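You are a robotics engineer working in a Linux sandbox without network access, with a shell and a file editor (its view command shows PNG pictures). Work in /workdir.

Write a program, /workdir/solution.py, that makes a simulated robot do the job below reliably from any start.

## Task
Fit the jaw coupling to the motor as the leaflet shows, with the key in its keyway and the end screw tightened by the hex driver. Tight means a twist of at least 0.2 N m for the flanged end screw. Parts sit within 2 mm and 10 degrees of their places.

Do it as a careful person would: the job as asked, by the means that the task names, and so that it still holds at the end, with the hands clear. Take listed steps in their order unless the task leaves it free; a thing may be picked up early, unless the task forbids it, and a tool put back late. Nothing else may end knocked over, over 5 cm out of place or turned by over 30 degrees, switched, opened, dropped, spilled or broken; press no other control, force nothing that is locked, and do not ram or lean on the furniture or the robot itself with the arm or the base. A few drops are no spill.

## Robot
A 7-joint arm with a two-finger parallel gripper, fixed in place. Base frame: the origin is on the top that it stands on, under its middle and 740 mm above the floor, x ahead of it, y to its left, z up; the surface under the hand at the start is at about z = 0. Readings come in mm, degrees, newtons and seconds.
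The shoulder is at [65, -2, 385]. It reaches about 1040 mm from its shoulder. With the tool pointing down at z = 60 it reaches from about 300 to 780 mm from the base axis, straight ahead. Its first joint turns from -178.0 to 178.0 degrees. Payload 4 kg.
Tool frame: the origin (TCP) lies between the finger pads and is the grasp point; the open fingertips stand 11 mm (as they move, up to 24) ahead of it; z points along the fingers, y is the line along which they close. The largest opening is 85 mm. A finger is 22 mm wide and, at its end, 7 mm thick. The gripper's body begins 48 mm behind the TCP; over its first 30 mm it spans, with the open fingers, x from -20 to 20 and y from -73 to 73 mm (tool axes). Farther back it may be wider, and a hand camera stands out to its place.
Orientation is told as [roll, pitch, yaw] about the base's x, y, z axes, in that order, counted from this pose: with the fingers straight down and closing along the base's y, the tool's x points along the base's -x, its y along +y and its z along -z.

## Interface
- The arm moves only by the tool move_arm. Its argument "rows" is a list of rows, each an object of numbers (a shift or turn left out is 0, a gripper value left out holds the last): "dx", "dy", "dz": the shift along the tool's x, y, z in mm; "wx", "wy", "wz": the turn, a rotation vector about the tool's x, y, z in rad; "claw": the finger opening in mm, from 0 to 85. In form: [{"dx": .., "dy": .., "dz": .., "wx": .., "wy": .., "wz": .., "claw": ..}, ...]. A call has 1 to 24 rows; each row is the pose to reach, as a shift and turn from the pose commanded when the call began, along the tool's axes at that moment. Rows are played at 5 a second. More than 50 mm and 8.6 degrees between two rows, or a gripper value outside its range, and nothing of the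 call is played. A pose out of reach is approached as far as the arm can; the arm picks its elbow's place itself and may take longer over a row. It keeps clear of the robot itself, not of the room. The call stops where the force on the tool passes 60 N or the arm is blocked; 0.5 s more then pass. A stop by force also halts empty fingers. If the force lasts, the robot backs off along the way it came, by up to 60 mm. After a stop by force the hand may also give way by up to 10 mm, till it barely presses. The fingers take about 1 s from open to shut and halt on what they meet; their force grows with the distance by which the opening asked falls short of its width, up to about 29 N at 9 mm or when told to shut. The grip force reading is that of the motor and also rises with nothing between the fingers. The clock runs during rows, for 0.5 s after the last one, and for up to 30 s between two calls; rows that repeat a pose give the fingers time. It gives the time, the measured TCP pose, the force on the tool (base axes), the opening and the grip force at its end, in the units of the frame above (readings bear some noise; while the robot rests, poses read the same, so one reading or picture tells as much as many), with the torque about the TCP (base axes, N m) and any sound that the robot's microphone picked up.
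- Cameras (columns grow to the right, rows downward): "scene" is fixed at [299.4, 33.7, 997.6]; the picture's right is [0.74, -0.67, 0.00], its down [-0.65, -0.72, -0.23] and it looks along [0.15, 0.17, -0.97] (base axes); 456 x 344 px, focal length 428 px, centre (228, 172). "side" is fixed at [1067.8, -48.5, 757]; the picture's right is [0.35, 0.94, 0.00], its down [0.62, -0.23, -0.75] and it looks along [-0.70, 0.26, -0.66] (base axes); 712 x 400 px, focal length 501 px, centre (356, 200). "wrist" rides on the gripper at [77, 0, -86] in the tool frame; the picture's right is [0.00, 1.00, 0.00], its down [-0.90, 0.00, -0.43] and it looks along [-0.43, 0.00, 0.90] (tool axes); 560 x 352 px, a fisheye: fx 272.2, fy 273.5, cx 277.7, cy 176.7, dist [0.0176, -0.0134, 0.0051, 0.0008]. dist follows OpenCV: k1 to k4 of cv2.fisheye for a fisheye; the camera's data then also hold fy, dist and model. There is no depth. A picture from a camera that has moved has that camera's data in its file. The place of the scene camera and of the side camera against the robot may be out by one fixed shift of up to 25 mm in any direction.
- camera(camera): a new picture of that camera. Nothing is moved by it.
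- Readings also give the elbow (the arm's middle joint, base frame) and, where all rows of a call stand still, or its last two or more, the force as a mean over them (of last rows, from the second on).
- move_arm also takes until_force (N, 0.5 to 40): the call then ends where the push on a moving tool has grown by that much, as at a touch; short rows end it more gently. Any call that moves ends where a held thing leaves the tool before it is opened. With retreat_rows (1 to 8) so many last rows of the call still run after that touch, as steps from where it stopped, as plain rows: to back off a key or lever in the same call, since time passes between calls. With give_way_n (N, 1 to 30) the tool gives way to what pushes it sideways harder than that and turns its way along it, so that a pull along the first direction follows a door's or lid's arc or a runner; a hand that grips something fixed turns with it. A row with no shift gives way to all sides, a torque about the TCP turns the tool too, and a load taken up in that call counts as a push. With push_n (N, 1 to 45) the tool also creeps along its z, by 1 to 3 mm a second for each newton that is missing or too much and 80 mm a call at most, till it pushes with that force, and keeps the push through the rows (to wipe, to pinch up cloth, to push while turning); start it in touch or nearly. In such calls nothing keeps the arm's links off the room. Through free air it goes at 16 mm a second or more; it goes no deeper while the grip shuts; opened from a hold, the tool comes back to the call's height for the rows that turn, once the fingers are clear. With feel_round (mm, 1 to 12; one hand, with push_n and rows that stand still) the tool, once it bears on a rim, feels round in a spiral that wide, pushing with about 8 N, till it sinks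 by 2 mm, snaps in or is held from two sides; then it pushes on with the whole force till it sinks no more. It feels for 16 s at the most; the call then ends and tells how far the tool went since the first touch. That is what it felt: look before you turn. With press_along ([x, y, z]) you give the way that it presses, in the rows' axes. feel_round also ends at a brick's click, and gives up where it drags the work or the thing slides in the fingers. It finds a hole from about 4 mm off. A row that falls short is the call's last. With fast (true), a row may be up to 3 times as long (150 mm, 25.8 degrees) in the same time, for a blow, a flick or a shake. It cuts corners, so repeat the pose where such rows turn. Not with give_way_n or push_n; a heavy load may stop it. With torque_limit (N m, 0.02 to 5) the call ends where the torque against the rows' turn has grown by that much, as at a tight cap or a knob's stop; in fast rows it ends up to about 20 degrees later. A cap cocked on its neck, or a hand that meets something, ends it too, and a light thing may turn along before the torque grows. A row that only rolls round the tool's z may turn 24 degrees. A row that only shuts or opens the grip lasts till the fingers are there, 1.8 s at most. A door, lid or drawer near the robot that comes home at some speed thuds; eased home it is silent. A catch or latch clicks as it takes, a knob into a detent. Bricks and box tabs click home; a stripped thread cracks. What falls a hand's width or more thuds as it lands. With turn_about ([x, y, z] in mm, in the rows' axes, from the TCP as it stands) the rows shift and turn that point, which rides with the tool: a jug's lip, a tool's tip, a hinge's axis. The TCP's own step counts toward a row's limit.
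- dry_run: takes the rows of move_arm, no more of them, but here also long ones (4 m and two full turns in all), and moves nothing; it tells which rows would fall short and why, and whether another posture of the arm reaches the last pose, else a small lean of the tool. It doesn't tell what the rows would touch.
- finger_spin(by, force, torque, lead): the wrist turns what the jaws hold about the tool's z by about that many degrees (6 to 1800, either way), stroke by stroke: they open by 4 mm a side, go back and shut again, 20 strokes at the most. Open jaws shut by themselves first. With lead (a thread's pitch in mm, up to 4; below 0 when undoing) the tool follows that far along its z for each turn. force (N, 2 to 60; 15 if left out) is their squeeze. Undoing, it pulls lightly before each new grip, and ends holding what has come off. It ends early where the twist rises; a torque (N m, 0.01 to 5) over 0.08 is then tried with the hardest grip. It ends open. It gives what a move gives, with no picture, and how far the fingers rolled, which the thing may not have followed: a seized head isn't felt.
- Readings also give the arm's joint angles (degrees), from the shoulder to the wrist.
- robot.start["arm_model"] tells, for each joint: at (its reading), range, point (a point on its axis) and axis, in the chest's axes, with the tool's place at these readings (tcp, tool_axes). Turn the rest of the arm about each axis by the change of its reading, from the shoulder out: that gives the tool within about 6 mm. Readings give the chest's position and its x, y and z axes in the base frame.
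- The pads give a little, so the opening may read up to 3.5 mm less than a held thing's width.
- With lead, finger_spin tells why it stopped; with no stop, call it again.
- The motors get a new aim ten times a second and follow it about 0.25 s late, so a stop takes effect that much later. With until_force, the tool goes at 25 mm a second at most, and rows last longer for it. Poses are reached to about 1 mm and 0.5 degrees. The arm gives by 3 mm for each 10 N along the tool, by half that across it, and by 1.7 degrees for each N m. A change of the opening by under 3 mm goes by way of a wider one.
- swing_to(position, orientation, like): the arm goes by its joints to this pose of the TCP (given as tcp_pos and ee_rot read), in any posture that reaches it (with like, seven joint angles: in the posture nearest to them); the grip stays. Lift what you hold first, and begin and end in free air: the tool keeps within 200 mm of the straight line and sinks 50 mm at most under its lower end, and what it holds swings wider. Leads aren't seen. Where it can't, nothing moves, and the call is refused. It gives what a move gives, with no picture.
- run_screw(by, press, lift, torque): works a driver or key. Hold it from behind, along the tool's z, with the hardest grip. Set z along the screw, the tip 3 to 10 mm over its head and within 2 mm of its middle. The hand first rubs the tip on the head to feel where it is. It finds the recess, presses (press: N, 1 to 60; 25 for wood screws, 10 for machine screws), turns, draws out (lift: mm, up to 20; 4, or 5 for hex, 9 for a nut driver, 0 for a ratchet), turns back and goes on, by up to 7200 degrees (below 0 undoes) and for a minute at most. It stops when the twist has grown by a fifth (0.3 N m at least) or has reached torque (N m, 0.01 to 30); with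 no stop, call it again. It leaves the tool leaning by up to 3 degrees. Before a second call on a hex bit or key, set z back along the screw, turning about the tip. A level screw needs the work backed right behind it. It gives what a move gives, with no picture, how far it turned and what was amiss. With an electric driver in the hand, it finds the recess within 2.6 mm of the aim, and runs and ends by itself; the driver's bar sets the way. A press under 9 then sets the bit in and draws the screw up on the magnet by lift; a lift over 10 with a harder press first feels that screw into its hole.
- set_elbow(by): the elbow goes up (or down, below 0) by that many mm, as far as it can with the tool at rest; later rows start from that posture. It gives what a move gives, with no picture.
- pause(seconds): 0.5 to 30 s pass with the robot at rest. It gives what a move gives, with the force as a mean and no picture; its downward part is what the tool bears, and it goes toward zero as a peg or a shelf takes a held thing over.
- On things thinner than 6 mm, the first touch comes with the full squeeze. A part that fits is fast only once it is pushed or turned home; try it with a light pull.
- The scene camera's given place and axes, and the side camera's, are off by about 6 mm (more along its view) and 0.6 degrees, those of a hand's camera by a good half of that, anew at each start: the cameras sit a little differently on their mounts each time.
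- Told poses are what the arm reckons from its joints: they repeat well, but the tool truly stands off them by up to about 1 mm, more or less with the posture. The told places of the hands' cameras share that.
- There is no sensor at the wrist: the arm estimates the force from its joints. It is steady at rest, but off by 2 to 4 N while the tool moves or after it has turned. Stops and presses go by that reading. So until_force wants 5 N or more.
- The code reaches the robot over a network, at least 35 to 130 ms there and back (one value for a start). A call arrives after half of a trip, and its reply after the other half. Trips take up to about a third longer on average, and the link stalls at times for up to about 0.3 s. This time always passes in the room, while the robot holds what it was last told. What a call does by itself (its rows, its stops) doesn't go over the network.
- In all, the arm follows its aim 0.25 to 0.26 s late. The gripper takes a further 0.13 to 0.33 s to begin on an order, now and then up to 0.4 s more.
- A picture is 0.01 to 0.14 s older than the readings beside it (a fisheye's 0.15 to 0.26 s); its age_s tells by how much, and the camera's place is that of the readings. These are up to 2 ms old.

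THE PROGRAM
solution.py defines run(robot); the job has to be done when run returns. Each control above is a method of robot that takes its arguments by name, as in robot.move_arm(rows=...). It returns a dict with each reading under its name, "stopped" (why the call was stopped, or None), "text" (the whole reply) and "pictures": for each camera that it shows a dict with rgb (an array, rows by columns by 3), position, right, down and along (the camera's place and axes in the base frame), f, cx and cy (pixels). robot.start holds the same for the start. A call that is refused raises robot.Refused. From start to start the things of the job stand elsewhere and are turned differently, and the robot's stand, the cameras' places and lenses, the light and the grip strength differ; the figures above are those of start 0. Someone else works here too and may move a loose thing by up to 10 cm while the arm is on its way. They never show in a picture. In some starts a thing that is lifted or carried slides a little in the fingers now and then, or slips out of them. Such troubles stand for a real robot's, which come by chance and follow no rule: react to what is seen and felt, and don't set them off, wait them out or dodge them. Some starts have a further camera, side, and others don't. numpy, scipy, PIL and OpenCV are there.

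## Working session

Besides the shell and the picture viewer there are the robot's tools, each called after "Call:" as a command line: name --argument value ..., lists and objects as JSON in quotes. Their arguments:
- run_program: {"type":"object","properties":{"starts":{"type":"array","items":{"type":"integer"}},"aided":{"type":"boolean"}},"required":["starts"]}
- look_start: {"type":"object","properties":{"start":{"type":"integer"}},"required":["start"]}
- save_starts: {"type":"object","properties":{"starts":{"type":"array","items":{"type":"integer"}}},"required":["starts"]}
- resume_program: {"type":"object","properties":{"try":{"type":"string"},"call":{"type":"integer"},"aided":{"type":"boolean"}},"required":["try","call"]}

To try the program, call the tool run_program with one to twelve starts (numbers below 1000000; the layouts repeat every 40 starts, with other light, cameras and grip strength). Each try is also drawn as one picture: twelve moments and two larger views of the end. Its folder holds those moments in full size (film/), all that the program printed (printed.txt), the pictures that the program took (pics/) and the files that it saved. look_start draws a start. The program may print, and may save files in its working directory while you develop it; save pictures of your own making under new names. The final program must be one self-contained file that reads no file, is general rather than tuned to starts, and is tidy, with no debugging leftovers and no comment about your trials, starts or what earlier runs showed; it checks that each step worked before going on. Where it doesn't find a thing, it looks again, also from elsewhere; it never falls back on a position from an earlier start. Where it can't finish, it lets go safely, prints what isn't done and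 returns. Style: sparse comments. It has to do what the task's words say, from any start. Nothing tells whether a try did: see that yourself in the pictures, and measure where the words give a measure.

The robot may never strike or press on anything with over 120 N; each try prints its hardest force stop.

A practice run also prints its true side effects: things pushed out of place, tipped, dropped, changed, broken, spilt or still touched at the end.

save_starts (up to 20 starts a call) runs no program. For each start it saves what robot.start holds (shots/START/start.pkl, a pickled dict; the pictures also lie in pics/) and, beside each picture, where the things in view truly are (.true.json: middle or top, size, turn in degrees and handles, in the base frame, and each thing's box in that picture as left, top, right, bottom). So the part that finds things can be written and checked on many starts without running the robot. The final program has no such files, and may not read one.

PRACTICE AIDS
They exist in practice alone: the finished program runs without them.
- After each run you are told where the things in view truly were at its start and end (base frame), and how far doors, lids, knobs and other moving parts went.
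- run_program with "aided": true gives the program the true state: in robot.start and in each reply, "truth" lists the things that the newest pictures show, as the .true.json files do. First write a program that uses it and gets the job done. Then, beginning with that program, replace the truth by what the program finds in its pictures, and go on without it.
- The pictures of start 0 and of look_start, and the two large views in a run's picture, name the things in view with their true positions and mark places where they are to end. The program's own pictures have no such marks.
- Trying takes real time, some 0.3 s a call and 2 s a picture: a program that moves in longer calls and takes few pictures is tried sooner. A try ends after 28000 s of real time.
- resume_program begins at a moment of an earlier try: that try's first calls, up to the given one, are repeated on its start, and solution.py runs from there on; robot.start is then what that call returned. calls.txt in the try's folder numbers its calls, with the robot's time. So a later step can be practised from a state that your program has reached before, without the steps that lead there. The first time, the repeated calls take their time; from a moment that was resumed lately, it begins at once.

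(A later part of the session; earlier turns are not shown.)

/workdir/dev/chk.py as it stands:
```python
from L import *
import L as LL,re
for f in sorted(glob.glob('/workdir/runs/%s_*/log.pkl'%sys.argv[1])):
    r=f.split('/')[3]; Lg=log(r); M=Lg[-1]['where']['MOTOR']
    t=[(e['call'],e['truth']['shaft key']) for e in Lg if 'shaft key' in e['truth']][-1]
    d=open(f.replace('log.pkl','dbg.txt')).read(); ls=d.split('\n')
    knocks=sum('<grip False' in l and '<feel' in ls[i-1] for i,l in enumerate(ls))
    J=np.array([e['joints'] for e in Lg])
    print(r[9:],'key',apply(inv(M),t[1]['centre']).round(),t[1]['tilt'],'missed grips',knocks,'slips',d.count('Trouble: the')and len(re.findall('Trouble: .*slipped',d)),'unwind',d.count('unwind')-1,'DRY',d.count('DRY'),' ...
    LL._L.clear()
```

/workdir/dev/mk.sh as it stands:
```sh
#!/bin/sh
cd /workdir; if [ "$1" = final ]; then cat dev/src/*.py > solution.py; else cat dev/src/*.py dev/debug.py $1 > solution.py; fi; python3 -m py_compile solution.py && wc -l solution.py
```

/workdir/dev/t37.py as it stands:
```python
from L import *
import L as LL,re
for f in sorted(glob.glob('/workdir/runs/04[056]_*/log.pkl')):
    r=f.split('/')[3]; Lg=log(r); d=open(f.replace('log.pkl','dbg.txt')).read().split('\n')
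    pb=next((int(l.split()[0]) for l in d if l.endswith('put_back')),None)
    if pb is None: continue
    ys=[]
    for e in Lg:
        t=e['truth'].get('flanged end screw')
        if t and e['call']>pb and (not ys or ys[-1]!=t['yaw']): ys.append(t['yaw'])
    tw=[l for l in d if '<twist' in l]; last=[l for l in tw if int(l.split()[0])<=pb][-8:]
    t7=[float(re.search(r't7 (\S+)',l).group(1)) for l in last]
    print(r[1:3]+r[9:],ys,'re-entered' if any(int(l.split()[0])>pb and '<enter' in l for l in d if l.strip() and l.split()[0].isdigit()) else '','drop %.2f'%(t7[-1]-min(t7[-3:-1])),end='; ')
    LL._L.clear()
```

Call:
run_program --starts '[823,331,204,190,233,255,266,307,349,391,432,474]' --aided true

```text
start 823: the program ran to its end; ended at 1107 s after 825 calls; force stops 0; side effects: none; picture: runs/048_start823/film.png
truly, at the start (base frame, mm): motor hub middle [838.0, 147.0, 20.0], turned -115.0 degrees; shaft key middle [349.0, 179.0, 12.0], turned 150.0 degrees; coupling spider middle [643.0, 102.0, 8.0], turned -158.0 degrees; pump hub middle [477.0, -12.0, 20.0], turned -109.0 degrees; flanged end screw middle [301.0, 338.0, 11.0], turned -119.0 degrees; hex driver middle [271.0, 61.0, 71.0], turned -165.0 degrees; parts block middle [324.0, 76.0, 17.0], turned -165.0 degrees
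truly, at the end (base frame, mm): motor hub middle [500.0, 140.0, 139.0], turned -180.0 degrees; shaft key middle [500.0, 149.0, 131.0], turned 89.0 degrees; coupling spider middle [500.0, 141.0, 152.0], turned -119.0 degrees; pump hub middle [501.0, 141.0, 165.0], turned -59.0 degrees; flanged end screw middle [500.0, 140.0, 141.0], turned 4.0 degrees; hex driver middle [271.0, 61.0, 71.0], turned -88.0 degrees; parts block middle [325.0, 76.0, 17.0], turned -164.0 degrees; leaflet middle [560.0, -214.0, 133.0], turned -179.0 degrees
The coupling is fitted and the end screw is tight.

start 331: the program ran to its end; ended at 1011 s after 722 calls; force stops 0; side effects: none; picture: runs/048_start331/film.png
truly, at the start (base frame, mm): motor hub middle [560.0, 62.0, 20.0], turned 168.0 degrees; shaft key middle [705.0, 303.0, 12.0], turned -158.0 degrees; coupling spider middle [329.0, 355.0, 8.0], turned 146.0 degrees; pump hub middle [510.0, 362.0, 20.0], turned -29.0 degrees; flanged end screw middle [766.0, 144.0, 11.0], turned 92.0 degrees
truly, at the end (base frame, mm): motor hub middle [550.0, 210.0, 139.0], turned -1.0 degrees; shaft key middle [550.0, 201.0, 131.0], turned 178.0 degrees; coupling spider middle [550.0, 210.0, 152.0], turned 120.0 degrees; pump hub middle [551.0, 211.0, 165.0], turned 0.0 degrees; flanged end screw middle [550.0, 210.0, 141.0], turned 137.0 degrees; hex driver middle [872.0, 209.0, 71.0], turned 146.0 degrees; parts block middle [815.0, 213.0, 17.0], turned -3.0 degrees; leaflet middle [583.0, 559.0, 133.0], turned 4.0 degrees
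The coupling is fitted and the end screw is tight.

start 204: the program ran to its end; ended at 1004 s after 759 calls; force stops 0; side effects: none; picture: runs/048_start204/film.png
truly, at the start (base frame, mm): motor hub middle [331.0, 406.0, 20.0], turned 173.0 degrees; shaft key middle [402.0, 549.0, 12.0], turned 105.0 degrees; coupling spider middle [117.0, 580.0, 8.0], turned -113.0 degrees; pump hub middle [77.0, 432.0, 20.0], turned -167.0 degrees; flanged end screw middle [408.0, 657.0, 11.0], turned -72.0 degrees; leaflet middle [46.0, 816.0, 133.0], turned 46.0 degrees
truly, at the end (base frame, mm): motor hub middle [240.0, 538.0, 139.0], turned 45.0 degrees; shaft key middle [247.0, 531.0, 131.0], turned 47.0 degrees; coupling spider middle [240.0, 538.0, 152.0], turned 165.0 degrees; pump hub middle [240.0, 539.0, 165.0], turned 165.0 degrees; flanged end screw middle [240.0, 537.0, 141.0], turned 176.0 degrees; hex driver middle [488.0, 704.0, 71.0], turned 132.0 degrees; parts block middle [451.0, 665.0, 17.0], turned 47.0 degrees; leaflet middle [46.0, 816.0, 133.0], turned 46.0 degrees
The coupling is fitted and the end screw is tight.

start 190: the program ran to its end; ended at 854 s after 641 calls; force stops 0; side effects: none; picture: runs/048_start190/film.png
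truly, at the start (base frame, mm): motor hub middle [390.0, -10.0, 20.0], turned -73.0 degrees; coupling spider middle [474.0, -190.0, 8.0], turned 21.0 degrees; pump hub middle [380.0, 123.0, 20.0], turned 77.0 degrees; flanged end screw middle [712.0, -26.0, 11.0], turned -173.0 degrees; leaflet middle [609.0, 355.0, 133.0], turned -13.0 degrees; hex driver middle [802.0, 111.0, 71.0], turned -18.0 degrees
truly, at the end (base frame, mm): motor hub middle [550.0, 10.0, 139.0], turned 0.0 degrees; coupling spider middle [551.0, 10.0, 152.0], turned 59.0 degrees; pump hub middle [551.0, 10.0, 165.0], turned -1.0 degrees; flanged end screw middle [550.0, 10.0, 141.0], turned 179.0 degrees; hex driver middle [802.0, 112.0, 71.0], turned 165.0 degrees; parts block middle [749.0, 128.0, 17.0], turned -17.0 degrees; leaflet middle [609.0, 355.0, 133.0], turned -13.0 degrees
The coupling is fitted and the end screw is tight.

start 233: the program ran to its end; ended at 832 s after 624 calls; force stops 0; side effects: none; picture: runs/048_start233/film.png
truly, at the start (base frame, mm): motor hub middle [655.0, 373.0, 20.0], turned 103.0 degrees; shaft key middle [522.0, -29.0, 12.0], turned 69.0 degrees; coupling spider middle [641.0, 69.0, 8.0], turned 173.0 degrees; pump hub middle [687.0, 288.0, 20.0], turned -135.0 degrees; flanged end screw middle [476.0, 86.0, 11.0], turned 7.0 degrees; leaflet middle [796.0, -60.0, 133.0], turned -124.0 degrees; hex driver middle [292.0, 2.0, 71.0], turned -131.0 degrees; lid middle [495.0, -467.0, 153.0], turned -120.0 degrees; parts block middle [328.0, 44.0, 17.0], turned -131.0 degrees; penetrating oil can middle [495.0, -467.0, 81.0], turned -120.0 degrees
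truly, at the end (base frame, mm): motor hub middle [537.0, 170.0, 139.0], turned -134.0 degrees; shaft key middle [530.0, 176.0, 131.0], turned 134.0 degrees; coupling spider middle [538.0, 170.0, 152.0], turned -134.0 degrees; pump hub middle [538.0, 169.0, 165.0], turned -135.0 degrees; flanged end screw middle [537.0, 170.0, 141.0], turned 136.0 degrees; hex driver middle [292.0, 3.0, 71.0], turned 44.0 degrees; leaflet middle [796.0, -60.0, 133.0], turned -124.0 degrees; parts block middle [328.0, 44.0, 17.0], turned -131.0 degrees
The coupling is fitted and the end screw is tight.

start 255: the program ran to its end; ended at 1147 s after 829 calls; force stops 0; side effects: none; picture: runs/048_start255/film.png
truly, at the start (base frame, mm): motor hub middle [824.0, 3.0, 20.0], turned 73.0 degrees; shaft key middle [526.0, 169.0, 12.0], turned 20.0 degrees; coupling spider middle [585.0, -114.0, 8.0], turned -158.0 degrees; pump hub middle [582.0, 158.0, 20.0], turned -177.0 degrees; flanged end screw middle [330.0, 151.0, 11.0], turned -149.0 degrees; leaflet middle [585.0, -294.0, 133.0], turned -174.0 degrees; hex driver middle [231.0, -42.0, 71.0], turned 157.0 degrees; parts block middle [282.0, -63.0, 17.0], turned 157.0 degrees
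truly, at the end (base frame, mm): motor hub middle [500.0, 40.0, 139.0], turned 180.0 degrees; shaft key middle [500.0, 49.0, 131.0], turned -3.0 degrees; coupling spider middle [500.0, 40.0, 152.0], turned -120.0 degrees; pump hub middle [501.0, 40.0, 165.0], turned -60.0 degrees; flanged end screw middle [500.0, 40.0, 141.0], turned 155.0 degrees; hex driver middle [232.0, -42.0, 71.0], turned -132.0 degrees; parts block middle [283.0, -63.0, 17.0], turned 157.0 degrees; leaflet middle [585.0, -294.0, 133.0], turned -174.0 degrees
Trouble: the motor hub slipped out of the fingers.
Trouble: the pump hub slipped out of the fingers.
Trouble: the pump hub slipped out of the fingers.
The coupling is fitted and the end screw is tight.

start 266: the program ran to its end; ended at 927 s after 701 calls; force stops 0; side effects: none; picture: runs/048_start266/film.png
truly, at the start (base frame, mm): motor hub middle [620.0, -88.0, 20.0], turned -103.0 degrees; shaft key middle [568.0, -87.0, 12.0], turned 84.0 degrees; coupling spider middle [834.0, -150.0, 8.0], turned -83.0 degrees; pump hub middle [712.0, -266.0, 20.0], turned 26.0 degrees; flanged end screw middle [372.0, -138.0, 11.0], turned -116.0 degrees; hex driver middle [323.0, -260.0, 71.0], turned -155.0 degrees; parts block middle [373.0, -236.0, 17.0], turned -155.0 degrees
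truly, at the end (base frame, mm): motor hub middle [550.0, -210.0, 139.0], turned -180.0 degrees; shaft key middle [550.0, -201.0, 131.0], turned -1.0 degrees; coupling spider middle [550.0, -210.0, 152.0], turned -120.0 degrees; pump hub middle [551.0, -210.0, 165.0], turned 60.0 degrees; flanged end screw middle [550.0, -210.0, 141.0], turned -111.0 degrees; hex driver middle [324.0, -260.0, 71.0], turned -104.0 degrees; parts block middle [373.0, -236.0, 17.0], turned -155.0 degrees; leaflet middle [539.0, -566.0, 133.0], turned -172.0 degrees
The coupling is fitted and the end screw is tight.

start 307: the program ran to its end; ended at 951 s after 695 calls; force stops 0; side effects: none; picture: runs/048_start307/film.png
truly, at the start (base frame, mm): motor hub middle [507.0, 26.0, 20.0], turned 172.0 degrees; shaft key middle [561.0, 113.0, 12.0], turned 46.0 degrees; coupling spider middle [377.0, 127.0, 8.0], turned -84.0 degrees; pump hub middle [415.0, 342.0, 20.0], turned -104.0 degrees; flanged end screw middle [810.0, 167.0, 11.0], turned -144.0 degrees
truly, at the end (base frame, mm): motor hub middle [550.0, 210.0, 139.0], turned 0.0 degrees; coupling spider middle [551.0, 210.0, 152.0], turned -61.0 degrees; pump hub middle [551.0, 210.0, 165.0], turned -121.0 degrees; flanged end screw middle [550.0, 210.0, 141.0], turned 134.0 degrees; hex driver middle [776.0, 241.0, 71.0], turned 148.0 degrees; parts block middle [727.0, 265.0, 17.0], turned -24.0 degrees; leaflet middle [609.0, 535.0, 133.0], turned 3.0 degrees
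The coupling is fitted and the end screw is tight.

start 349: the program ran to its end; ended at 854 s after 635 calls; force stops 0; side effects: none; picture: runs/048_start349/film.png
truly, at the start (base frame, mm): motor hub middle [797.0, 224.0, 20.0], turned 162.0 degrees; shaft key middle [511.0, 280.0, 12.0], turned -1.0 degrees; coupling spider middle [709.0, 220.0, 8.0], turned 15.0 degrees; pump hub middle [529.0, 53.0, 20.0], turned 65.0 degrees; flanged end screw middle [436.0, 220.0, 11.0], turned -70.0 degrees; hex driver middle [252.0, 295.0, 71.0], turned 154.0 degrees; parts block middle [301.0, 271.0, 17.0], turned 154.0 degrees
truly, at the end (base frame, mm): motor hub middle [550.0, 190.0, 139.0], turned 180.0 degrees; shaft key middle [550.0, 200.0, 131.0], turned -95.0 degrees; coupling spider middle [550.0, 191.0, 152.0], turned 0.0 degrees; pump hub middle [551.0, 191.0, 165.0], turned -180.0 degrees; flanged end screw middle [550.0, 190.0, 141.0], turned 127.0 degrees; leaflet middle [539.0, -131.0, 133.0], turned 175.0 degrees; hex driver middle [250.0, 296.0, 71.0], turned -122.0 degrees; parts block middle [301.0, 271.0, 17.0], turned 154.0 degrees
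The coupling is fitted and the end screw is tight.

start 391: the program ran to its end; ended at 899 s after 672 calls; force stops 0; side effects: none; picture: runs/048_start391/film.png
truly, at the start (base frame, mm): motor hub middle [639.0, 448.0, 20.0], turned 144.0 degrees; coupling spider middle [640.0, 34.0, 8.0], turned -41.0 degrees; pump hub middle [786.0, 198.0, 20.0], turned -137.0 degrees; flanged end screw middle [464.0, -53.0, 11.0], turned -44.0 degrees; hex driver middle [302.0, -33.0, 71.0], turned -138.0 degrees
truly, at the end (base frame, mm): motor hub middle [538.0, 170.0, 139.0], turned -135.0 degrees; coupling spider middle [538.0, 169.0, 152.0], turned -15.0 degrees; pump hub middle [538.0, 169.0, 165.0], turned -136.0 degrees; flanged end screw middle [537.0, 170.0, 141.0], turned -1.0 degrees; hex driver middle [303.0, -33.0, 71.0], turned -24.0 degrees; leaflet middle [826.0, -19.0, 133.0], turned -136.0 degrees; parts block middle [344.0, 4.0, 17.0], turned -138.0 degrees
The coupling is fitted and the end screw is tight.

start 432: the program ran to its end; ended at 1126 s after 845 calls; force stops 0; side effects: none; picture: runs/048_start432/film.png
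truly, at the start (base frame, mm): motor hub middle [744.0, 267.0, 20.0], turned -106.0 degrees; shaft key middle [410.0, -9.0, 12.0], turned 40.0 degrees; coupling spider middle [704.0, 370.0, 8.0], turned -144.0 degrees; pump hub middle [580.0, 34.0, 20.0], turned 2.0 degrees; flanged end screw middle [441.0, 77.0, 11.0], turned 104.0 degrees; hex driver middle [281.0, -22.0, 71.0], turned -132.0 degrees; parts block middle [318.0, 19.0, 17.0], turned -132.0 degrees
truly, at the end (base frame, mm): motor hub middle [537.0, 170.0, 139.0], turned -135.0 degrees; shaft key middle [531.0, 176.0, 131.0], turned 134.0 degrees; coupling spider middle [538.0, 170.0, 152.0], turned -135.0 degrees; pump hub middle [539.0, 170.0, 165.0], turned 106.0 degrees; flanged end screw middle [537.0, 170.0, 141.0], turned 107.0 degrees; leaflet middle [676.0, -97.0, 133.0], turned -132.0 degrees; hex driver middle [283.0, -23.0, 71.0], turned -65.0 degrees; parts block middle [318.0, 18.0, 17.0], turned -131.0 degrees
Trouble: the driver does not find the socket.
The coupling is fitted and the end screw is tight.

start 474: the program ran to its end; ended at 911 s after 668 calls; force stops 0; side effects: none; picture: runs/048_start474/film.png
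truly, at the start (base frame, mm): motor hub middle [742.0, 449.0, 20.0], turned 146.0 degrees; coupling spider middle [691.0, 307.0, 8.0], turned -137.0 degrees; pump hub middle [671.0, 110.0, 20.0], turned 24.0 degrees; flanged end screw middle [435.0, 59.0, 11.0], turned -20.0 degrees
truly, at the end (base frame, mm): motor hub middle [538.0, 170.0, 139.0], turned -134.0 degrees; coupling spider middle [538.0, 170.0, 152.0], turned -135.0 degrees; pump hub middle [538.0, 170.0, 165.0], turned -15.0 degrees; flanged end screw middle [537.0, 170.0, 141.0], turned -20.0 degrees; hex driver middle [422.0, -58.0, 71.0], turned -77.0 degrees; leaflet middle [680.0, -105.0, 133.0], turned -132.0 degrees; parts block middle [462.0, -21.0, 17.0], turned -136.0 degrees
The coupling is fitted and the end screw is tight.
```

```bash
cd /workdir/dev; sed -i "s/04\[056\]_/048_/" t37.py; python3 t37.py | fold -w 200; echo; python3 chk.py 048; awk '/tighten/{f=1} f' ../runs/048_start432/dbg.txt | grep -E "sight|touch|enter|TROUB|engage|motor_in|regrip|put_back" | cut -c1-150 | head -48
```

```text
48190 [179.0] re-entered drop 0.53; 48204 [176.0] re-entered drop 0.38; 48233 [136.0] re-entered drop 0.40; 48255 [156.0, 155.0] re-entered drop 0.54; 48266 [-111.0]  drop 0.47; 48307 [134.0] re-enter
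ed drop 0.30; 48331 [137.0] re-entered drop 0.39; 48349 [127.0]  drop 0.57; 48391 [-1.0] re-entered drop 0.37; 48432 [107.0] re-entered drop 0.64; 48474 [-20.0]  drop 0.64; 48823 [4.0] re-entered drop
 0.58; 
190 key [ -1. -10. 131.] 0 missed grips 0 slips 0 unwind 0 DRY 0 crash 0 j1 -47..20
204 key [  1. -10. 131.] 0 missed grips 1 slips 0 unwind 0 DRY 0 crash 0 j1 26..83
233 key [  1.  -9. 131.] 0 missed grips 0 slips 0 unwind 0 DRY 0 crash 0 j1 -45..39
255 key [ -0.  -8. 131.] 0 missed grips 0 slips 3 unwind 1 DRY 0 crash 0 j1 -133..66
266 key [ -0. -10. 131.] 0 missed grips 0 slips 0 unwind 0 DRY 0 crash 0 j1 -66..-5
307 key [ -0.  -9. 131.] 0 missed grips 0 slips 0 unwind 0 DRY 0 crash 0 j1 -19..41
331 key [ -0.  -9. 131.] 0 missed grips 0 slips 0 unwind 0 DRY 0 crash 0 j1 -20..48
349 key [  0. -10. 131.] 0 missed grips 0 slips 0 unwind 0 DRY 0 crash 0 j1 -27..46
391 key [  0.  -9. 131.] 0 missed grips 0 slips 0 unwind 0 DRY 0 crash 0 j1 -54..41
432 key [  0.  -9. 131.] 0 missed grips 0 slips 0 unwind 0 DRY 0 crash 0 j1 -43..41
474 key [ -0.  -9. 131.] 0 missed grips 0 slips 0 unwind 0 DRY 0 crash 0 j1 -38..40
823 key [ -0.  -9. 131.] 0 missed grips 1 slips 0 unwind 0 DRY 0 crash 0 j1 -40..49
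 274   346    engage 129.57
 277   350      <sight_tip #55 hold [ 17.96  -1.75 135.1 ] err[ 1.5 -0.2 -0.6] yaw0 tilt 1/1
 286   365      <touch 114.1 for 116.1
 289   367      <sight_tip #56 hold [ 19.29  -1.84 132.89] err[-0.1 -0.1  0.9] yaw0 tilt 1/1
 289   367      <motor_in [-0.22 -0.14 -0.1 ]
 298   377      <touch 159.7 for 158.2
 305   386      <enter True head [537.91 169.72 159.72] tip [539.02 169.66 157.12]
 305   386      regrip 0
 313   395    <regrip tilt 1.0 hold [  3.91  -1.01 119.86] err[-1.2 -0.9  2.1] yaw0 tilt 1/1
 328   418      <enter False head [538.47 168.7  160.89] tip [537.87 168.49 168.5 ]
 328   418      engage -28.70
 331   422        <sight_tip #58 hold [  2.1    0.53 119.89] err[-0.3  0.5  2.3] yaw0 tilt 1/0
 339   436        <touch 117.4 for 116.1
 342   438        <sight_tip #59 hold [  2.45   0.33 121.18] err[-0.1  0.4  1.8] yaw0 tilt 0/1
 342   438        <motor_in [0.   0.09 0.02]
 351   448        <touch 161.2 for 159.7
 356   454        <enter True head [537.71 169.87 161.2 ] tip [538.14 169.67 157.4 ]
 371   481      <enter True head [537.92 169.77 160.4 ] tip [537.95 169.65 156.8 ]
 387   510      <enter True head [537.94 169.71 159.5 ] tip [537.58 169.78 156.  ]
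 402   537      <enter True head [537.76 169.75 159.  ] tip [537.36 170.02 155.5 ]
 421   568      <enter False head [537.56 169.88 158.5 ] tip [537.91 169.61 167.6 ]
 421   568      engage -12.40
 424   572        <sight_tip #60 hold [  4.78   0.85 121.08] err[-3.9 -0.2  8.8] yaw0 tilt 2/0
 430   583        <touch 126.6 for 116.1
 433   585        <sight_tip #61 hold [  2.46  -0.33 131.55] err[ 0.2 -0.2  0.6] yaw0 tilt 1/1
 433   585        <motor_in [-0.12 -0.1  -0.13]
 442   596        <touch 156.6 for 158.3
 447   603        <enter True head [537.52 169.72 156.63] tip [537.62 169.29 152.93]
 447   603      regrip 0
 455   611    <regrip tilt 0.4 hold [  2.1   -1.9  123.68] err[-1.4  0.5  1.1] yaw0 tilt 1/1
 471   640      <enter True head [537.57 169.5  155.91] tip [536.48 168.43 152.53]
 491   671      <enter False head [537.03 168.97 155.41] tip [536.77 168.39 164.29]
 491   671      engage -24.20
 494   675        <sight_tip #63 hold [  2.32  -0.03 123.69] err[-1.2  0.5  4.1] yaw0 tilt 1/0
 499   686        <touch 118.7 for 116.1
 502   688        <sight_tip #64 hold [  1.68  -0.57 126.3 ] err[0.7 0.  1.3] yaw0 tilt 1/1
 502   688        <motor_in [-0.13 -0.01 -0.04]
 509   697        <touch 155.2 for 155.4
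 519   709        <enter False head [537.54 169.84 155.19] tip [538.57 170.53 162.29]
 529   722        <enter False head [538.18 169.55 155.19] tip [539.36 170.38 161.49]
 539   735        <enter False head [536.9  170.13 155.19] tip [536.87 169.5  162.9 ]
 549   748        <enter False head [537.83 170.48 155.19] tip [538.28 171.69 162.61]
 559   761        <enter False head [537.25 169.2  155.19] tip [536.8  169.29 160.99]
 569   773        <enter False head [538.82 169.27 155.19] tip [539.12 169.23 165.59]
 579   786        <enter False head [536.26 170.41 155.19] tip [535.79 170.64 161.99]
 589   798        <enter False head [538.76 170.61 155.19] tip [538.51 171.57 163.8 ]
 599   812        <enter False head [536.32 169.07 155.19] tip [535.95 168.12 161.69]
 599   812      TROUBLE in engage the driver does not find the socket
```

```bash
cd /workdir/dev; awk '$1>=455 && $1<=660' ../runs/048_start432/dbg.txt | cut -c1-140 | head -60; awk '$1>=599 && $1<=700' ../runs/048_start432/dbg.txt | grep -E "sight|touch|enter|TROUB|engage|motor_in|regrip|put_back" | cut -c1-140 | head -20
```

```text
 455   611    <regrip tilt 0.4 hold [  2.1   -1.9  123.68] err[-1.4  0.5  1.1] yaw0 tilt 1/1
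 456   612    <twist (-40,) tip [536.82 169.22 152.91] rel 108 w 23.2 t7 0.05 F [ 0.  -2.3  6.2]
 457   614    <twist (-40,) tip [535.99 170.14 152.81] rel 68 w 23.2 t7 0.05 F [-2.3  0.1  4.2]
 458   616    <twist (-40,) tip [536.45 170.74 152.72] rel 28 w 23.2 t7 0.14 F [-1.9  0.   5.3]
 459   618    <twist (-40,) tip [537.   170.93 152.5 ] rel -12 w 23.2 t7 0.24 F [-1.1  1.6  6.9]
 460   620    <twist (-40,) tip [537.41 170.89 152.52] rel -52 w 23.2 t7 0.16 F [0.5 2.3 4.7]
 461   622    <twist (-40,) tip [538.12 170.49 152.31] rel -92 w 23.2 t7 0.04 F [1.3 1.8 6. ]
 462   623    <twist (-40,) tip [538.5  169.75 152.21] rel -132 w 23.2 t7 0.12 F [0.9 0.2 6.8]
 463   625    <twist (14, 3) tip [538.42 169.81 152.21] rel -118 w 23.2 t7 0.09 F [1.9 1.1 3.2]
 463   625    turn_back
 464   626      <feel False left [-1.9  0.  -0.7] foot 160.2 F [ 0.  0. -2.]
 471   640        <feel False left [-0.39 -0.24  3.1 ] foot 152.5 F [-0.8 -0.5  4.8]
 471   640      <enter True head [537.57 169.5  155.91] tip [536.48 168.43 152.53]
 472   641    <twist (-40,) tip [536.   169.17 152.2 ] rel 82 w 23.2 t7 0.04 F [-3.6  0.4  5.3]
 473   643    <twist (-40,) tip [536.32 169.86 152.12] rel 43 w 23.2 t7 0.03 F [-4.7  2.5  5.4]
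 474   645    <twist (-40,) tip [536.42 170.7  152.11] rel 2 w 23.2 t7 0.08 F [-4.5  2.   6.5]
 475   647    <twist (-40,) tip [537.14 171.09 152.02] rel -38 w 23.2 t7 0.07 F [-3.2  2.4  6.1]
 476   648    <twist (-40,) tip [538.18 170.37 151.71] rel -78 w 23.2 t7 -0.01 F [-1.4  3.4  3.5]
 477   650    <twist (-40,) tip [538.52 169.68 151.71] rel -118 w 23.2 t7 0.12 F [-1.1  1.2  5.8]
 478   651    <twist (14, 3) tip [538.31 170.   151.71] rel -104 w 23.2 t7 0.03 F [-1.9  1.9  2.1]
 478   651    turn_back
 479   653      <feel False left [-0.4 -1.  -1.5] foot 158.9 F [0.8 0.4 0.5]
 486   665        <feel True left [ 0.1  -0.21  8.8 ] foot 157.7 F [ 0.5 -0.7  0.7]
 487   666        <twist (-22, 5) tip [536.17 168.2  156.31] rel 114 w 23.2 t7 0.05 F [-1.9 -1.1  4.5]
 488   668        <twist (-22, 5) tip [535.86 168.76 156.11] rel 92 w 23.2 t7 0.04 F [-2.3  1.4  4.2]
 489   669        <twist (-22, 5) tip [535.77 169.36 156.02] rel 71 w 23.2 t7 0.12 F [-2.8  1.9  3.6]
 490   670        <twist (10, 4) tip [535.83 168.83 155.6 ] rel 80 w 23.2 t7 0.15 F [-3.6  1.   3.3]
 491   671        <feel False left [-0.2 -0.2  0. ] foot 164.3 F [-0.9 -0.2 -1. ]
 491   671      <enter False head [537.03 168.97 155.41] tip [536.77 168.39 164.29]
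 491   671      engage -24.20
 494   675        <sight_tip #63 hold [  2.32  -0.03 123.69] err[-1.2  0.5  4.1] yaw0 tilt 1/0
 496   682          <feel True left [-0.32  0.26 17.72] foot 118.8 F [ 0.1 -0.7  1. ]
 498   685          <feel True left [ 0.28 -0.24 17.62] foot 118.7 F [ 1.1  0.  -0.1]
 499   686        <touch 118.7 for 116.1
 502   688        <sight_tip #64 hold [  1.68  -0.57 126.3 ] err[0.7 0.  1.3] yaw0 tilt 1/1
 502   688        <motor_in [-0.13 -0.01 -0.04]
 506   693          <feel True left [ 0.39  0.23 14.78] foot 155.2 F [-0.1 -1.1  0.2]
 508   696          <feel True left [ 0.49  0.33 14.78] foot 155.2 F [0.7 0.2 1.7]
 509   697        <touch 155.2 for 155.4
 514   703          <feel True left [0.31 0.21 6.1 ] foot 154.8 F [-0.5 -1.   0.4]
 515   704          <twist (-22, 5) tip [537.21 169.24 155.09] rel 115 w 23.2 t7 -0.03 F [-3.1 -1.2  6.1]
 516   705          <twist (-22, 5) tip [537.09 169.25 154.99] rel 92 w 23.2 t7 0.09 F [-2.5 -0.1  3.8]
 517   707          <twist (-22, 5) tip [536.83 169.32 154.99] rel 71 w 23.2 t7 0.10 F [-2.  -0.7  3.7]
 518   708          <twist (10, 4) tip [537.01 169.5  154.99] rel 80 w 23.2 t7 0.08 F [-2.1  0.   5. ]
 519   709          <feel False left [-0.1  0.3 -1.4] foot 162.3 F [ 0.3 -0.2 -0.8]
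 519   709        <enter False head [537.54 169.84 155.19] tip [538.57 170.53 162.29]
 524   716          <feel True left [ 0.37 -0.5   6.  ] foot 154.7 F [-0.8 -0.6 -1. ]
 525   717          <twist (-22, 5) tip [537.73 169.07 154.69] rel 114 w 23.2 t7 0.06 F [-2.6 -0.7  5.8]
 526   718          <twist (-22, 5) tip [537.38 169.03 154.59] rel 92 w 23.2 t7 0.07 F [-3.   0.7  4.6]
 527   720          <twist (-22, 5) tip [537.1  169.   154.49] rel 70 w 23.2 t7 0.13 F [-4.8 -0.5  4.4]
 528   721          <twist (10, 4) tip [537.35 169.07 154.49] rel 80 w 23.2 t7 0.15 F [-3.4 -0.2  3.5]
 529   722          <feel False left [ 0.3  0.8 -1.7] foot 161.5 F [ 0.5  0.3 -0.5]
 529   722        <enter False head [538.18 169.55 155.19] tip [539.36 170.38 161.49]
 534   728          <feel True left [ 0.65 -0.68  5.7 ] foot 154.4 F [ 0.  -1.4  0.8]
 535   730          <twist (-22, 5) tip [537.58 169.   154.29] rel 115 w 23.2 t7 -0.02 F [ 0.1 -1.7  4.8]
 536   731          <twist (-22, 5) tip [537.1  168.89 154.5 ] rel 93 w 23.2 t7 0.01 F [ 0.2 -0.5  4.9]
 537   733          <twist (-22, 5) tip [537.17 169.3  154.29] rel 71 w 23.2 t7 0.08 F [-2.5 -1.4  5.7]
 538   734          <twist (10, 4) tip [537.17 169.5  154.29] rel 80 w 23.2 t7 0.06 F [-0.6 -0.4  2. ]
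 539   735          <feel False left [ 0.4 -0.1 -0.1] foot 162.9 F [-0.6  0.8 -1.4]
 539   735        <enter False head [536.9  170.13 155.19] tip [536.87 169.5  162.9 ]
 599   812        <enter False head [536.32 169.07 155.19] tip [535.95 168.12 161.69]
 599   812      TROUBLE in engage the driver does not find the socket
 599   812    engage 139.57
 602   817      <sight_tip #65 hold [  3.9    0.26 126.25] err[-3.4  0.5  8.6] yaw0 tilt 1/1
 607   828      <touch 123.7 for 116.1
 610   830      <sight_tip #66 hold [  2.53  -0.02 133.85] err[-0.1  0.1  1.1] yaw0 tilt 1/1
 610   830      <motor_in [-0.06 -0.34 -0.07]
 619   841      <touch 153.5 for 155.2
 627   850      <enter True head [537.93 170.01 153.53] tip [537.49 170.17 150.33]
 627   850      regrip 0
 635   858    <regrip tilt 0.8 hold [  3.13   0.4  120.87] err[-0.8  0.3  1.3] yaw0 tilt 0/1
 642   873      <enter True head [537.38 169.66 153.9 ] tip [537.55 169.49 150.19]
 651   887  put_back
 651   887    engage 169.57
 654   891      <sight_tip #68 hold [  4.69  -0.27 120.83] err[ 0.6 -0.   0.4] yaw0 tilt 0/0
 663   905      <touch 116.0 for 116.1
 666   907      <sight_tip #69 hold [  3.69  -0.59 120.77] err[ 0.8 -0.9  0.6] yaw0 tilt 1/0
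 666   907      <motor_in [ 0.12 -0.14 -0.  ]
 672   915      <touch 153.3 for 153.4
 676   920      <enter True head [537.57 169.96 153.35] tip [537.05 170.18 149.64]
```

```bash
cd /workdir/dev; rm -rf src_048; cp -r src src_048; cat src/6_bench.py; sed -n 1,119p src/2_things.py
```

```text
# ---------------------------------------------------------------- the bench: what is where, and moving among it

FREE_AIR = 330


def over_bench(pose, width):
    lowest = [apply(hand_frame(pose), piece)[:, 2].min() for piece in hand_shape(round(width)).pieces]
    return min(lowest) > 0.4 and min(lowest[6:]) > 8


class Bench:
    def __init__(self, robot):
        self.arm = Arm(robot)
        self.where = {PLINTH: np.eye(4)}
        self.held, self.hold, self.held_width = None, None, 0.0
        self.bare, self.last_seen = [], {}
        self.before = [], {}  # views of the motor after the last step, and what was where then
        self.astray = None    # a part that does not rest on the bench alone

    def others(self, *left_out):
        return [(shape, T) for shape, T in self.where.items() if shape not in left_out]

    def in_front(self, view, shape):
        """What may hide that shape in the view."""
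        return self.others(shape) + ([(self.held.shape, view.hand @ self.hold)] if self.held else [])

    def gap(self, pose, width, *left_out):
        """How far the hand keeps from the things on the bench; negative if it would meet the bench itself."""
        return clearance(hand_shape(round(width)), hand_frame(pose), self.others(*left_out)) if over_bench(pose, width) else -1.0

    def load_gap(self, pose):
        return clearance(self.held.shape, hand_frame(pose) @ self.hold, self.others()) if self.held else 30

    def route(self, goal, width):
        def gap(pose):
            return min(self.load_gap(pose), self.gap(pose, width))

        start = self.arm.pose
        tight = min(gap(start), gap(goal), 14) - 4
        for height in sorted({max(start[2], goal[2], h) for h in range(0, 500, 55)}):
            a, b = (in_reach(np.r_[p[:2], height, p[3:]]) for p in (start, goal))
            up, over, down = ([in_reach(p) for p in leg] for leg in (line(start, a), arc(a, b), line(b, goal)))
            short = len(over) == 1
            if all(gap(p) > (tight if short else 16) for p in [a] + over) and all(gap(p) > tight for p in up + down):
                return up + over + down
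        return None

    def travel(self, goal, width=None):
        """width is the opening that an empty hand takes on the way."""
        goal = in_reach(goal)
        for _ in range(3):
            path = self.route(goal, max(width or 0, self.arm.width))
            if path is None:
                break
            arrived = self.arm.play(path, claw=width)
            self.check_hold(wait=not arrived)
            if self.arm.flipped():
                self.arm.unwind(to_polar(goal)[1])
            elif arrived:
                return
        raise Trouble('the way is blocked')

    def move(self, pose, tolerance=1.5):
        arm = self.arm
        for _ in range(4):
            if norm(arm.pose[:3] - pose[:3]) < tolerance and turned(arm.T, hand_frame(pose)) < tolerance:
                return
            self.check_hold(wait=not arm.play([pose]))
        if norm(arm.pose[:3] - pose[:3]) > 3:
            raise Trouble('the arm does not get to its goal')

    def rise(self, by):
        """Goes straight up, but no higher than into free air."""
        self.move(in_reach(raised(self.arm.pose, np.clip(FREE_AIR - self.arm.pose[2], 0, by))))

    def feel(self, pose, force, step):
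        """Goes gently toward the pose; True if it touched something on the way."""
        touched = not self.arm.play(line(self.arm.pose, pose, step), until_force=force)
        self.check_hold()
        return touched

    def check_hold(self, wait=False):
        if self.held and wait:
            self.arm.rest()
        if self.held and self.arm.width < self.held_width - 3:
            part, self.held = self.held, None
            self.lose(part, self.arm.T @ self.hold)
            raise Slip(f'the {part.name} slipped out of the fingers')

    def view_of(self, point, distance, yaw=0.0, tilt=-13.0):
        """A picture of the point from about that distance; None if the arm cannot get there."""
        width = self.arm.width if self.held else 85
        polar = to_polar(vantage(point, distance, heading(point - SHOULDER) + 180 + yaw, tilt))
        pose = in_reach(from_polar(np.clip(polar, [230, -95, 0, -150, -40], [800, 92, 500, 150, 40])))
        while min(self.gap(pose, width), self.load_gap(pose)) < 20:
            pose = in_reach(raised(pose, 30))
        path = self.route(pose, width)
        if path is None or not self.arm.can_follow(path):
            return None
        self.travel(pose, None if self.held else width)
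        return self.arm.look()

    def sweep(self, centre, wide=1.0):
        bearing = heading(centre - SHOULDER)
        stops = [(out, side * 160) for side in (-1, 1) for out in (-220, -70, 80, 230)[::-side]]
        points = [centre * [1, 1, 0] + wide * (out * radial(bearing) + side * radial(bearing + 90)) for out, side in stops]
        return [v for point in points if (v := self.view_of(point, 410))]

    def find_motor(self):
        """Looks where the fixed camera aims first, then all along the bench."""
        scene = self.arm.robot.start['pictures']['scene']
        eye, along = np.array(scene['position']), np.array(scene['along'])
        aim = heading(eye - along * eye[2] / along[2] - SHOULDER)
        self.arm.unwind(aim)
        for bearing in (aim, 0, 40, 80, -40, -80):
            self.travel(from_polar([480, bearing, 400, 0, -13]), 85)
            first = self.arm.look()
            for _, xy in motor_spots([first], SHOULDER + 500 * radial(bearing)):
                view = self.view_of(np.r_[xy, 125], 270)
                value, T = scan(MOTOR, [view], upright(*xy), 21, 1.5, np.arange(0, 90, 3)) if view else (0, None)
                if value > 0.45:
                    return slid(T, *fit(MOTOR, [view], lambda x, v: slid(T, *x), [3, 3, 3])), [view, first]
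        raise Trouble('the motor is not to be seen')

    def survey(self):
        motor, first = self.find_motor()
        centre = motor[:3, 3]
        views = [self.view_of(centre + 125 * Z, 190, yaw, tilt) for yaw, tilt in ((-45, -10), (-135, 10), (45, 10), (135, -10))]
        views = [v for v in views if v] + first + self.sweep(centre)
        self.arm.mount, self.where[MOTOR] = calibrate(views, motor)
        for shape, find in ((LEAFLET, find_leaflet), (STAND, find_stand)):
            self.note(shape, find(views, centre, self.others(shape)))
            if shape not in self.where:
                views += self.sweep(centre, 1.7)
                self.note(shape, find(views, centre, self.others()))
        self.bare = bare_spots(views, centre)
        for part in (HEX_DRIVER, *PARTS):
            self.note(part.shape, locate(part, views, centre, 440, self.others()))
        self.before = self.round_motor(), dict(self.where)

    def note(self, shape, T):
        if T is None:
            self.where.pop(shape, None)
        else:
            self.where[shape] = T

    def stand_moved(self, views):
        """Notes the stand anew, and says so, if the views clearly have it somewhere else."""
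        others = self.in_front(views[-1], STAND)
        if STAND in self.where and agreement(STAND, views, self.where[STAND][None], others)[0] > 0.45:
            return False
        T = find_stand(views, views[-1].eye, others)
        if T is None or agreement(STAND, views, T[None], others)[0] < 0.55:
            return False
        self.where[STAND] = T
        return True

    def examine(self, part, spot, half):
        """Looks for the part round that spot from three sides, which also tells how it rests."""
        views = [v for yaw in (-80, 0, 80) if (v := self.view_of(spot * [1, 1, 0], 250, yaw, 12))]
        if views and part is HEX_DRIVER:
            self.stand_moved(views)
        self.note(part.shape, locate(part, views, spot, half, self.others()) if views else None)
        return part.shape in self.where

    def round_motor(self):
        return [self.view_of(apply(self.where[MOTOR], 135 * Z), 190, yaw, 12) for yaw in (-130, -45, 45, 130)]

    def examine_motor(self, part):
        """Looks whether the part has fallen on the motor or against it, by what has changed there since the last step."""
        pairs = [pair for pair in zip(self.round_motor(), self.before[0]) if all(pair)]
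        former = apply(self.before[1].get(part.shape, np.eye(4)), part.shape.middle)
        if len(pairs) > 1 and (T := rummage(part, *zip(*pairs), self.where[MOTOR], former, self.others())) is not None:
            self.where[part.shape], self.astray = T, part
        return part.shape in self.where

    def search(self, part):
        """Looks round where the part last was, then over the bench, on the motor, and farther out."""
        def on_bench(wide, half):
            centre = self.where[MOTOR][:3, 3]
            views = self.sweep(centre, wide)
            guesses = (locate(part, some, centre, half, self.others()) for some in [views] + [[v] for v in views if wide > 1])
            return any(T is not None and self.examine(part, apply(T, part.shape.middle), 70) for T in guesses)

        near = part in self.last_seen and self.examine(part, self.last_seen[part], 160)
        if not (near or on_bench(1.0, 440) or self.examine_motor(part) or on_bench(1.7, 700)):
            raise Trouble(f'the {part.name} is not to be seen')

    def lose(self, part, T):
        """Forgets the part's pose, but not that it was last at T."""
        self.last_seen[part], self.astray = apply(T, part.shape.middle), None
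        self.note(part.shape, None)

# ---------------------------------------------------------------- the things, each upright on z = 0

SHAFT_TOP = 143.5


def motor_shape():
    """The keyway faces -y, away from the terminal box."""
    s = Shape(4)
    s.prism(square(65.4), 0, 6, 't')
    s.disc(50, 6, 96)
    s.prism(box(-25, 25, 44, 72), 36, 79)
    s.prism(square(48.2), 95, 112, 't')
    s.prism(square(44.25), 112, 116.1, 't')
    s.disc(30.2, 116, 116.9, 't')
    s.disc(9.5, 117, SHAFT_TOP)
    s.circle(9.5, SHAFT_TOP, -60, 240)
    s.circle(3.2, SHAFT_TOP)
    return s


def add_jaws(s, first, root, end):
    """Three jaws that reach from the height root to the height end."""
    for k in range(3):
        middle = first + 120 * k
        corners = np.vstack([27.5 * radial(middle + np.array([-14, 14])), 17 * radial(middle + np.array([14, -14]))])
        s.prism(corners[:, :2], min(root, end), max(root, end), 's')
        s.edge(*(corners[[1, 2, 3, 0]] + end * Z))
        s.circle(27.3, end, middle - 13, middle + 13)
        s.circle(27.4, root, middle + 14, middle + 106)


def hub_shape():
    s = Shape(2)
    s.disc(27.5, 0, 25, 'bs')
    s.circle(9.8, 25, -65, 245)
    s.edge(*at_height([(3.6, -9.2), (3.6, -12.7), (-3.6, -12.7), (-3.6, -9.2)], 25))
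    add_jaws(s, 90, 25, 39)
    return s


def pump_hub_shape():
    s = Shape(2)
    s.disc(27.5, 14, 39, 'ts')
    s.circle(8.5, 39)
    add_jaws(s, 30, 14, 0)
    return s


def spider_shape():
    s = Shape(2)
    s.disc(15.2, 0, 15)
    s.circle(12.7, 15)
    arm = [(14.8, -3.8), (20.5, -5.0), (26.2, -4.8), (26.2, 4.8), (20.5, 5.0), (14.8, 3.8)]
    for k in range(6):
        s.prism(rotated(arm, 60 * k), 0, 15)
        for z in (0, 15):
            s.edge(*at_height(rotated(arm, 60 * k), z))
    return s


def key_shape():
    """The sides mirror the bench, so the top counts threefold."""
    s = Shape(1.2)
    s.prism(square(3), 0, 24, 'tbs')
    for _ in range(2):
        s.rim(square(3), 24)
    return s


def screw_shape():
    s = Shape(1.5)
    s.disc(3, 0, 15, 'bs')
    s.disc(12, 15, 16.5, 't')
    s.disc(5, 16.5, 22.5, 'ts')
    s.circle(2.7, 22.5)
    return s


def driver_shape():
    s = Shape(2)
    s.disc(2.7, 0, 68, 'bs')
    s.disc(11.95, 74, 129, 'tbs')
    s.taper(11.95, 74, 7.8, 68)
    s.taper(11.95, 129, 9.2, 134.3)
    return s


def stand_shape():
    s = Shape(3)
    s.prism(box(-135, 25, -22.5, 22.5), 0, 12, 't')
    s.disc(8.5, 12, 34, 'ts')
    return s


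def leaflet_shape():
    """A card that leans back toward +y."""
    s = Shape(12)
    s.solid(*([(x, -100, 0), (x, 97, 0), (x, 45, 270)] for x in (-215, 215)))
    s.edge((-210, 48, 265), (-210, -96, 5), (210, -96, 5), (210, 48, 265))
    s.skin = 8
    return s


def plinth_shape():
    """The robot's own base plate and camera pole."""
    s = Shape(12)
    s.prism(box(-95, 118, -180, 220), 66, 100)
    s.prism(polygon(32, 8) + [-55, 190], 100, 700)
    s.prism(polygon(55, 8) + [60, 0], 100, 400)
    return s


MOTOR, LEAFLET, PLINTH, STAND = motor_shape(), leaflet_shape(), plinth_shape(), stand_shape()
HUB, KEY, SCREW, SPIDER, PUMP, DRIVER = hub_shape(), key_shape(), screw_shape(), spider_shape(), pump_hub_shape(), driver_shape()
DRIVER_TIP = Shape(0.5)
DRIVER_TIP.disc(2.6, 0, 10, 'bs')
ELBOW_ROOM = Shape(12)
ELBOW_ROOM.solid(at_height(polygon(55, 12), 0), at_height(polygon(115, 12), 100))
```

```bash
cd /workdir/dev; ./mk.sh final; grep -n "truth\|open(\|pickle\|dbg\|debug\|start[0-9]" ../solution.py; python3 -m py_compile ../solution.py && wc -l ../solution.py; grep -n "#" ../solution.py | grep -v -- "-----" | cut -c1-170; tail -5 ../solution.py
```

```text
1930 solution.py
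1930 ../solution.py
666:    look: Callable        # how much each spot of a Plan looks like the part
667:    period: int           # the turn about its axis after which it looks the same; 0 if round
668:    fallen: tuple         # the tilts, other than upright, at which it can rest
669:    grip: tuple           # height of the pinch, how far the fingertips pass it, width
670:    faces: range          # the directions in which the fingers may close on it
671:    seat: tuple = ()      # its place on the motor: y, z
672:    entry: float = 0.0    # height of its foot where it meets the assembly
673:    release: float = 0.0  # height of its foot where the fingers let go
674:    ease: float = 8.0     # how much they open then
675:    play: float = 2.6     # how far above its seat it may seem to stand
1010:        self.before = [], {}  # views of the motor after the last step, and what was where then
1011:        self.astray = None    # a part that does not rest on the bench alone
1261:    hold: np.ndarray  # the part's pose in the tool frame
1268:    taken = None   # the hold as last known for sure
1269:    caution = 0.0  # more room for the hand after it has met something
1270:    missed = ()    # the hand's poses in the grasps that have just failed
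1650:    entered = None  # where, and at which yaw, the tip last went into the socket
1854:            self.twist(-45)  # feeling for the socket may have eased the screw
        if step != job.put_back or job.held and job.insist(job.lay_down):
            left += [name for name, _ in steps[i + 1:]]
            break
    job.insist(job.stand_clear)
    print(f'Not done: {"; ".join(left)}.' if left else 'The coupling is fitted and the end screw is tight.')
```

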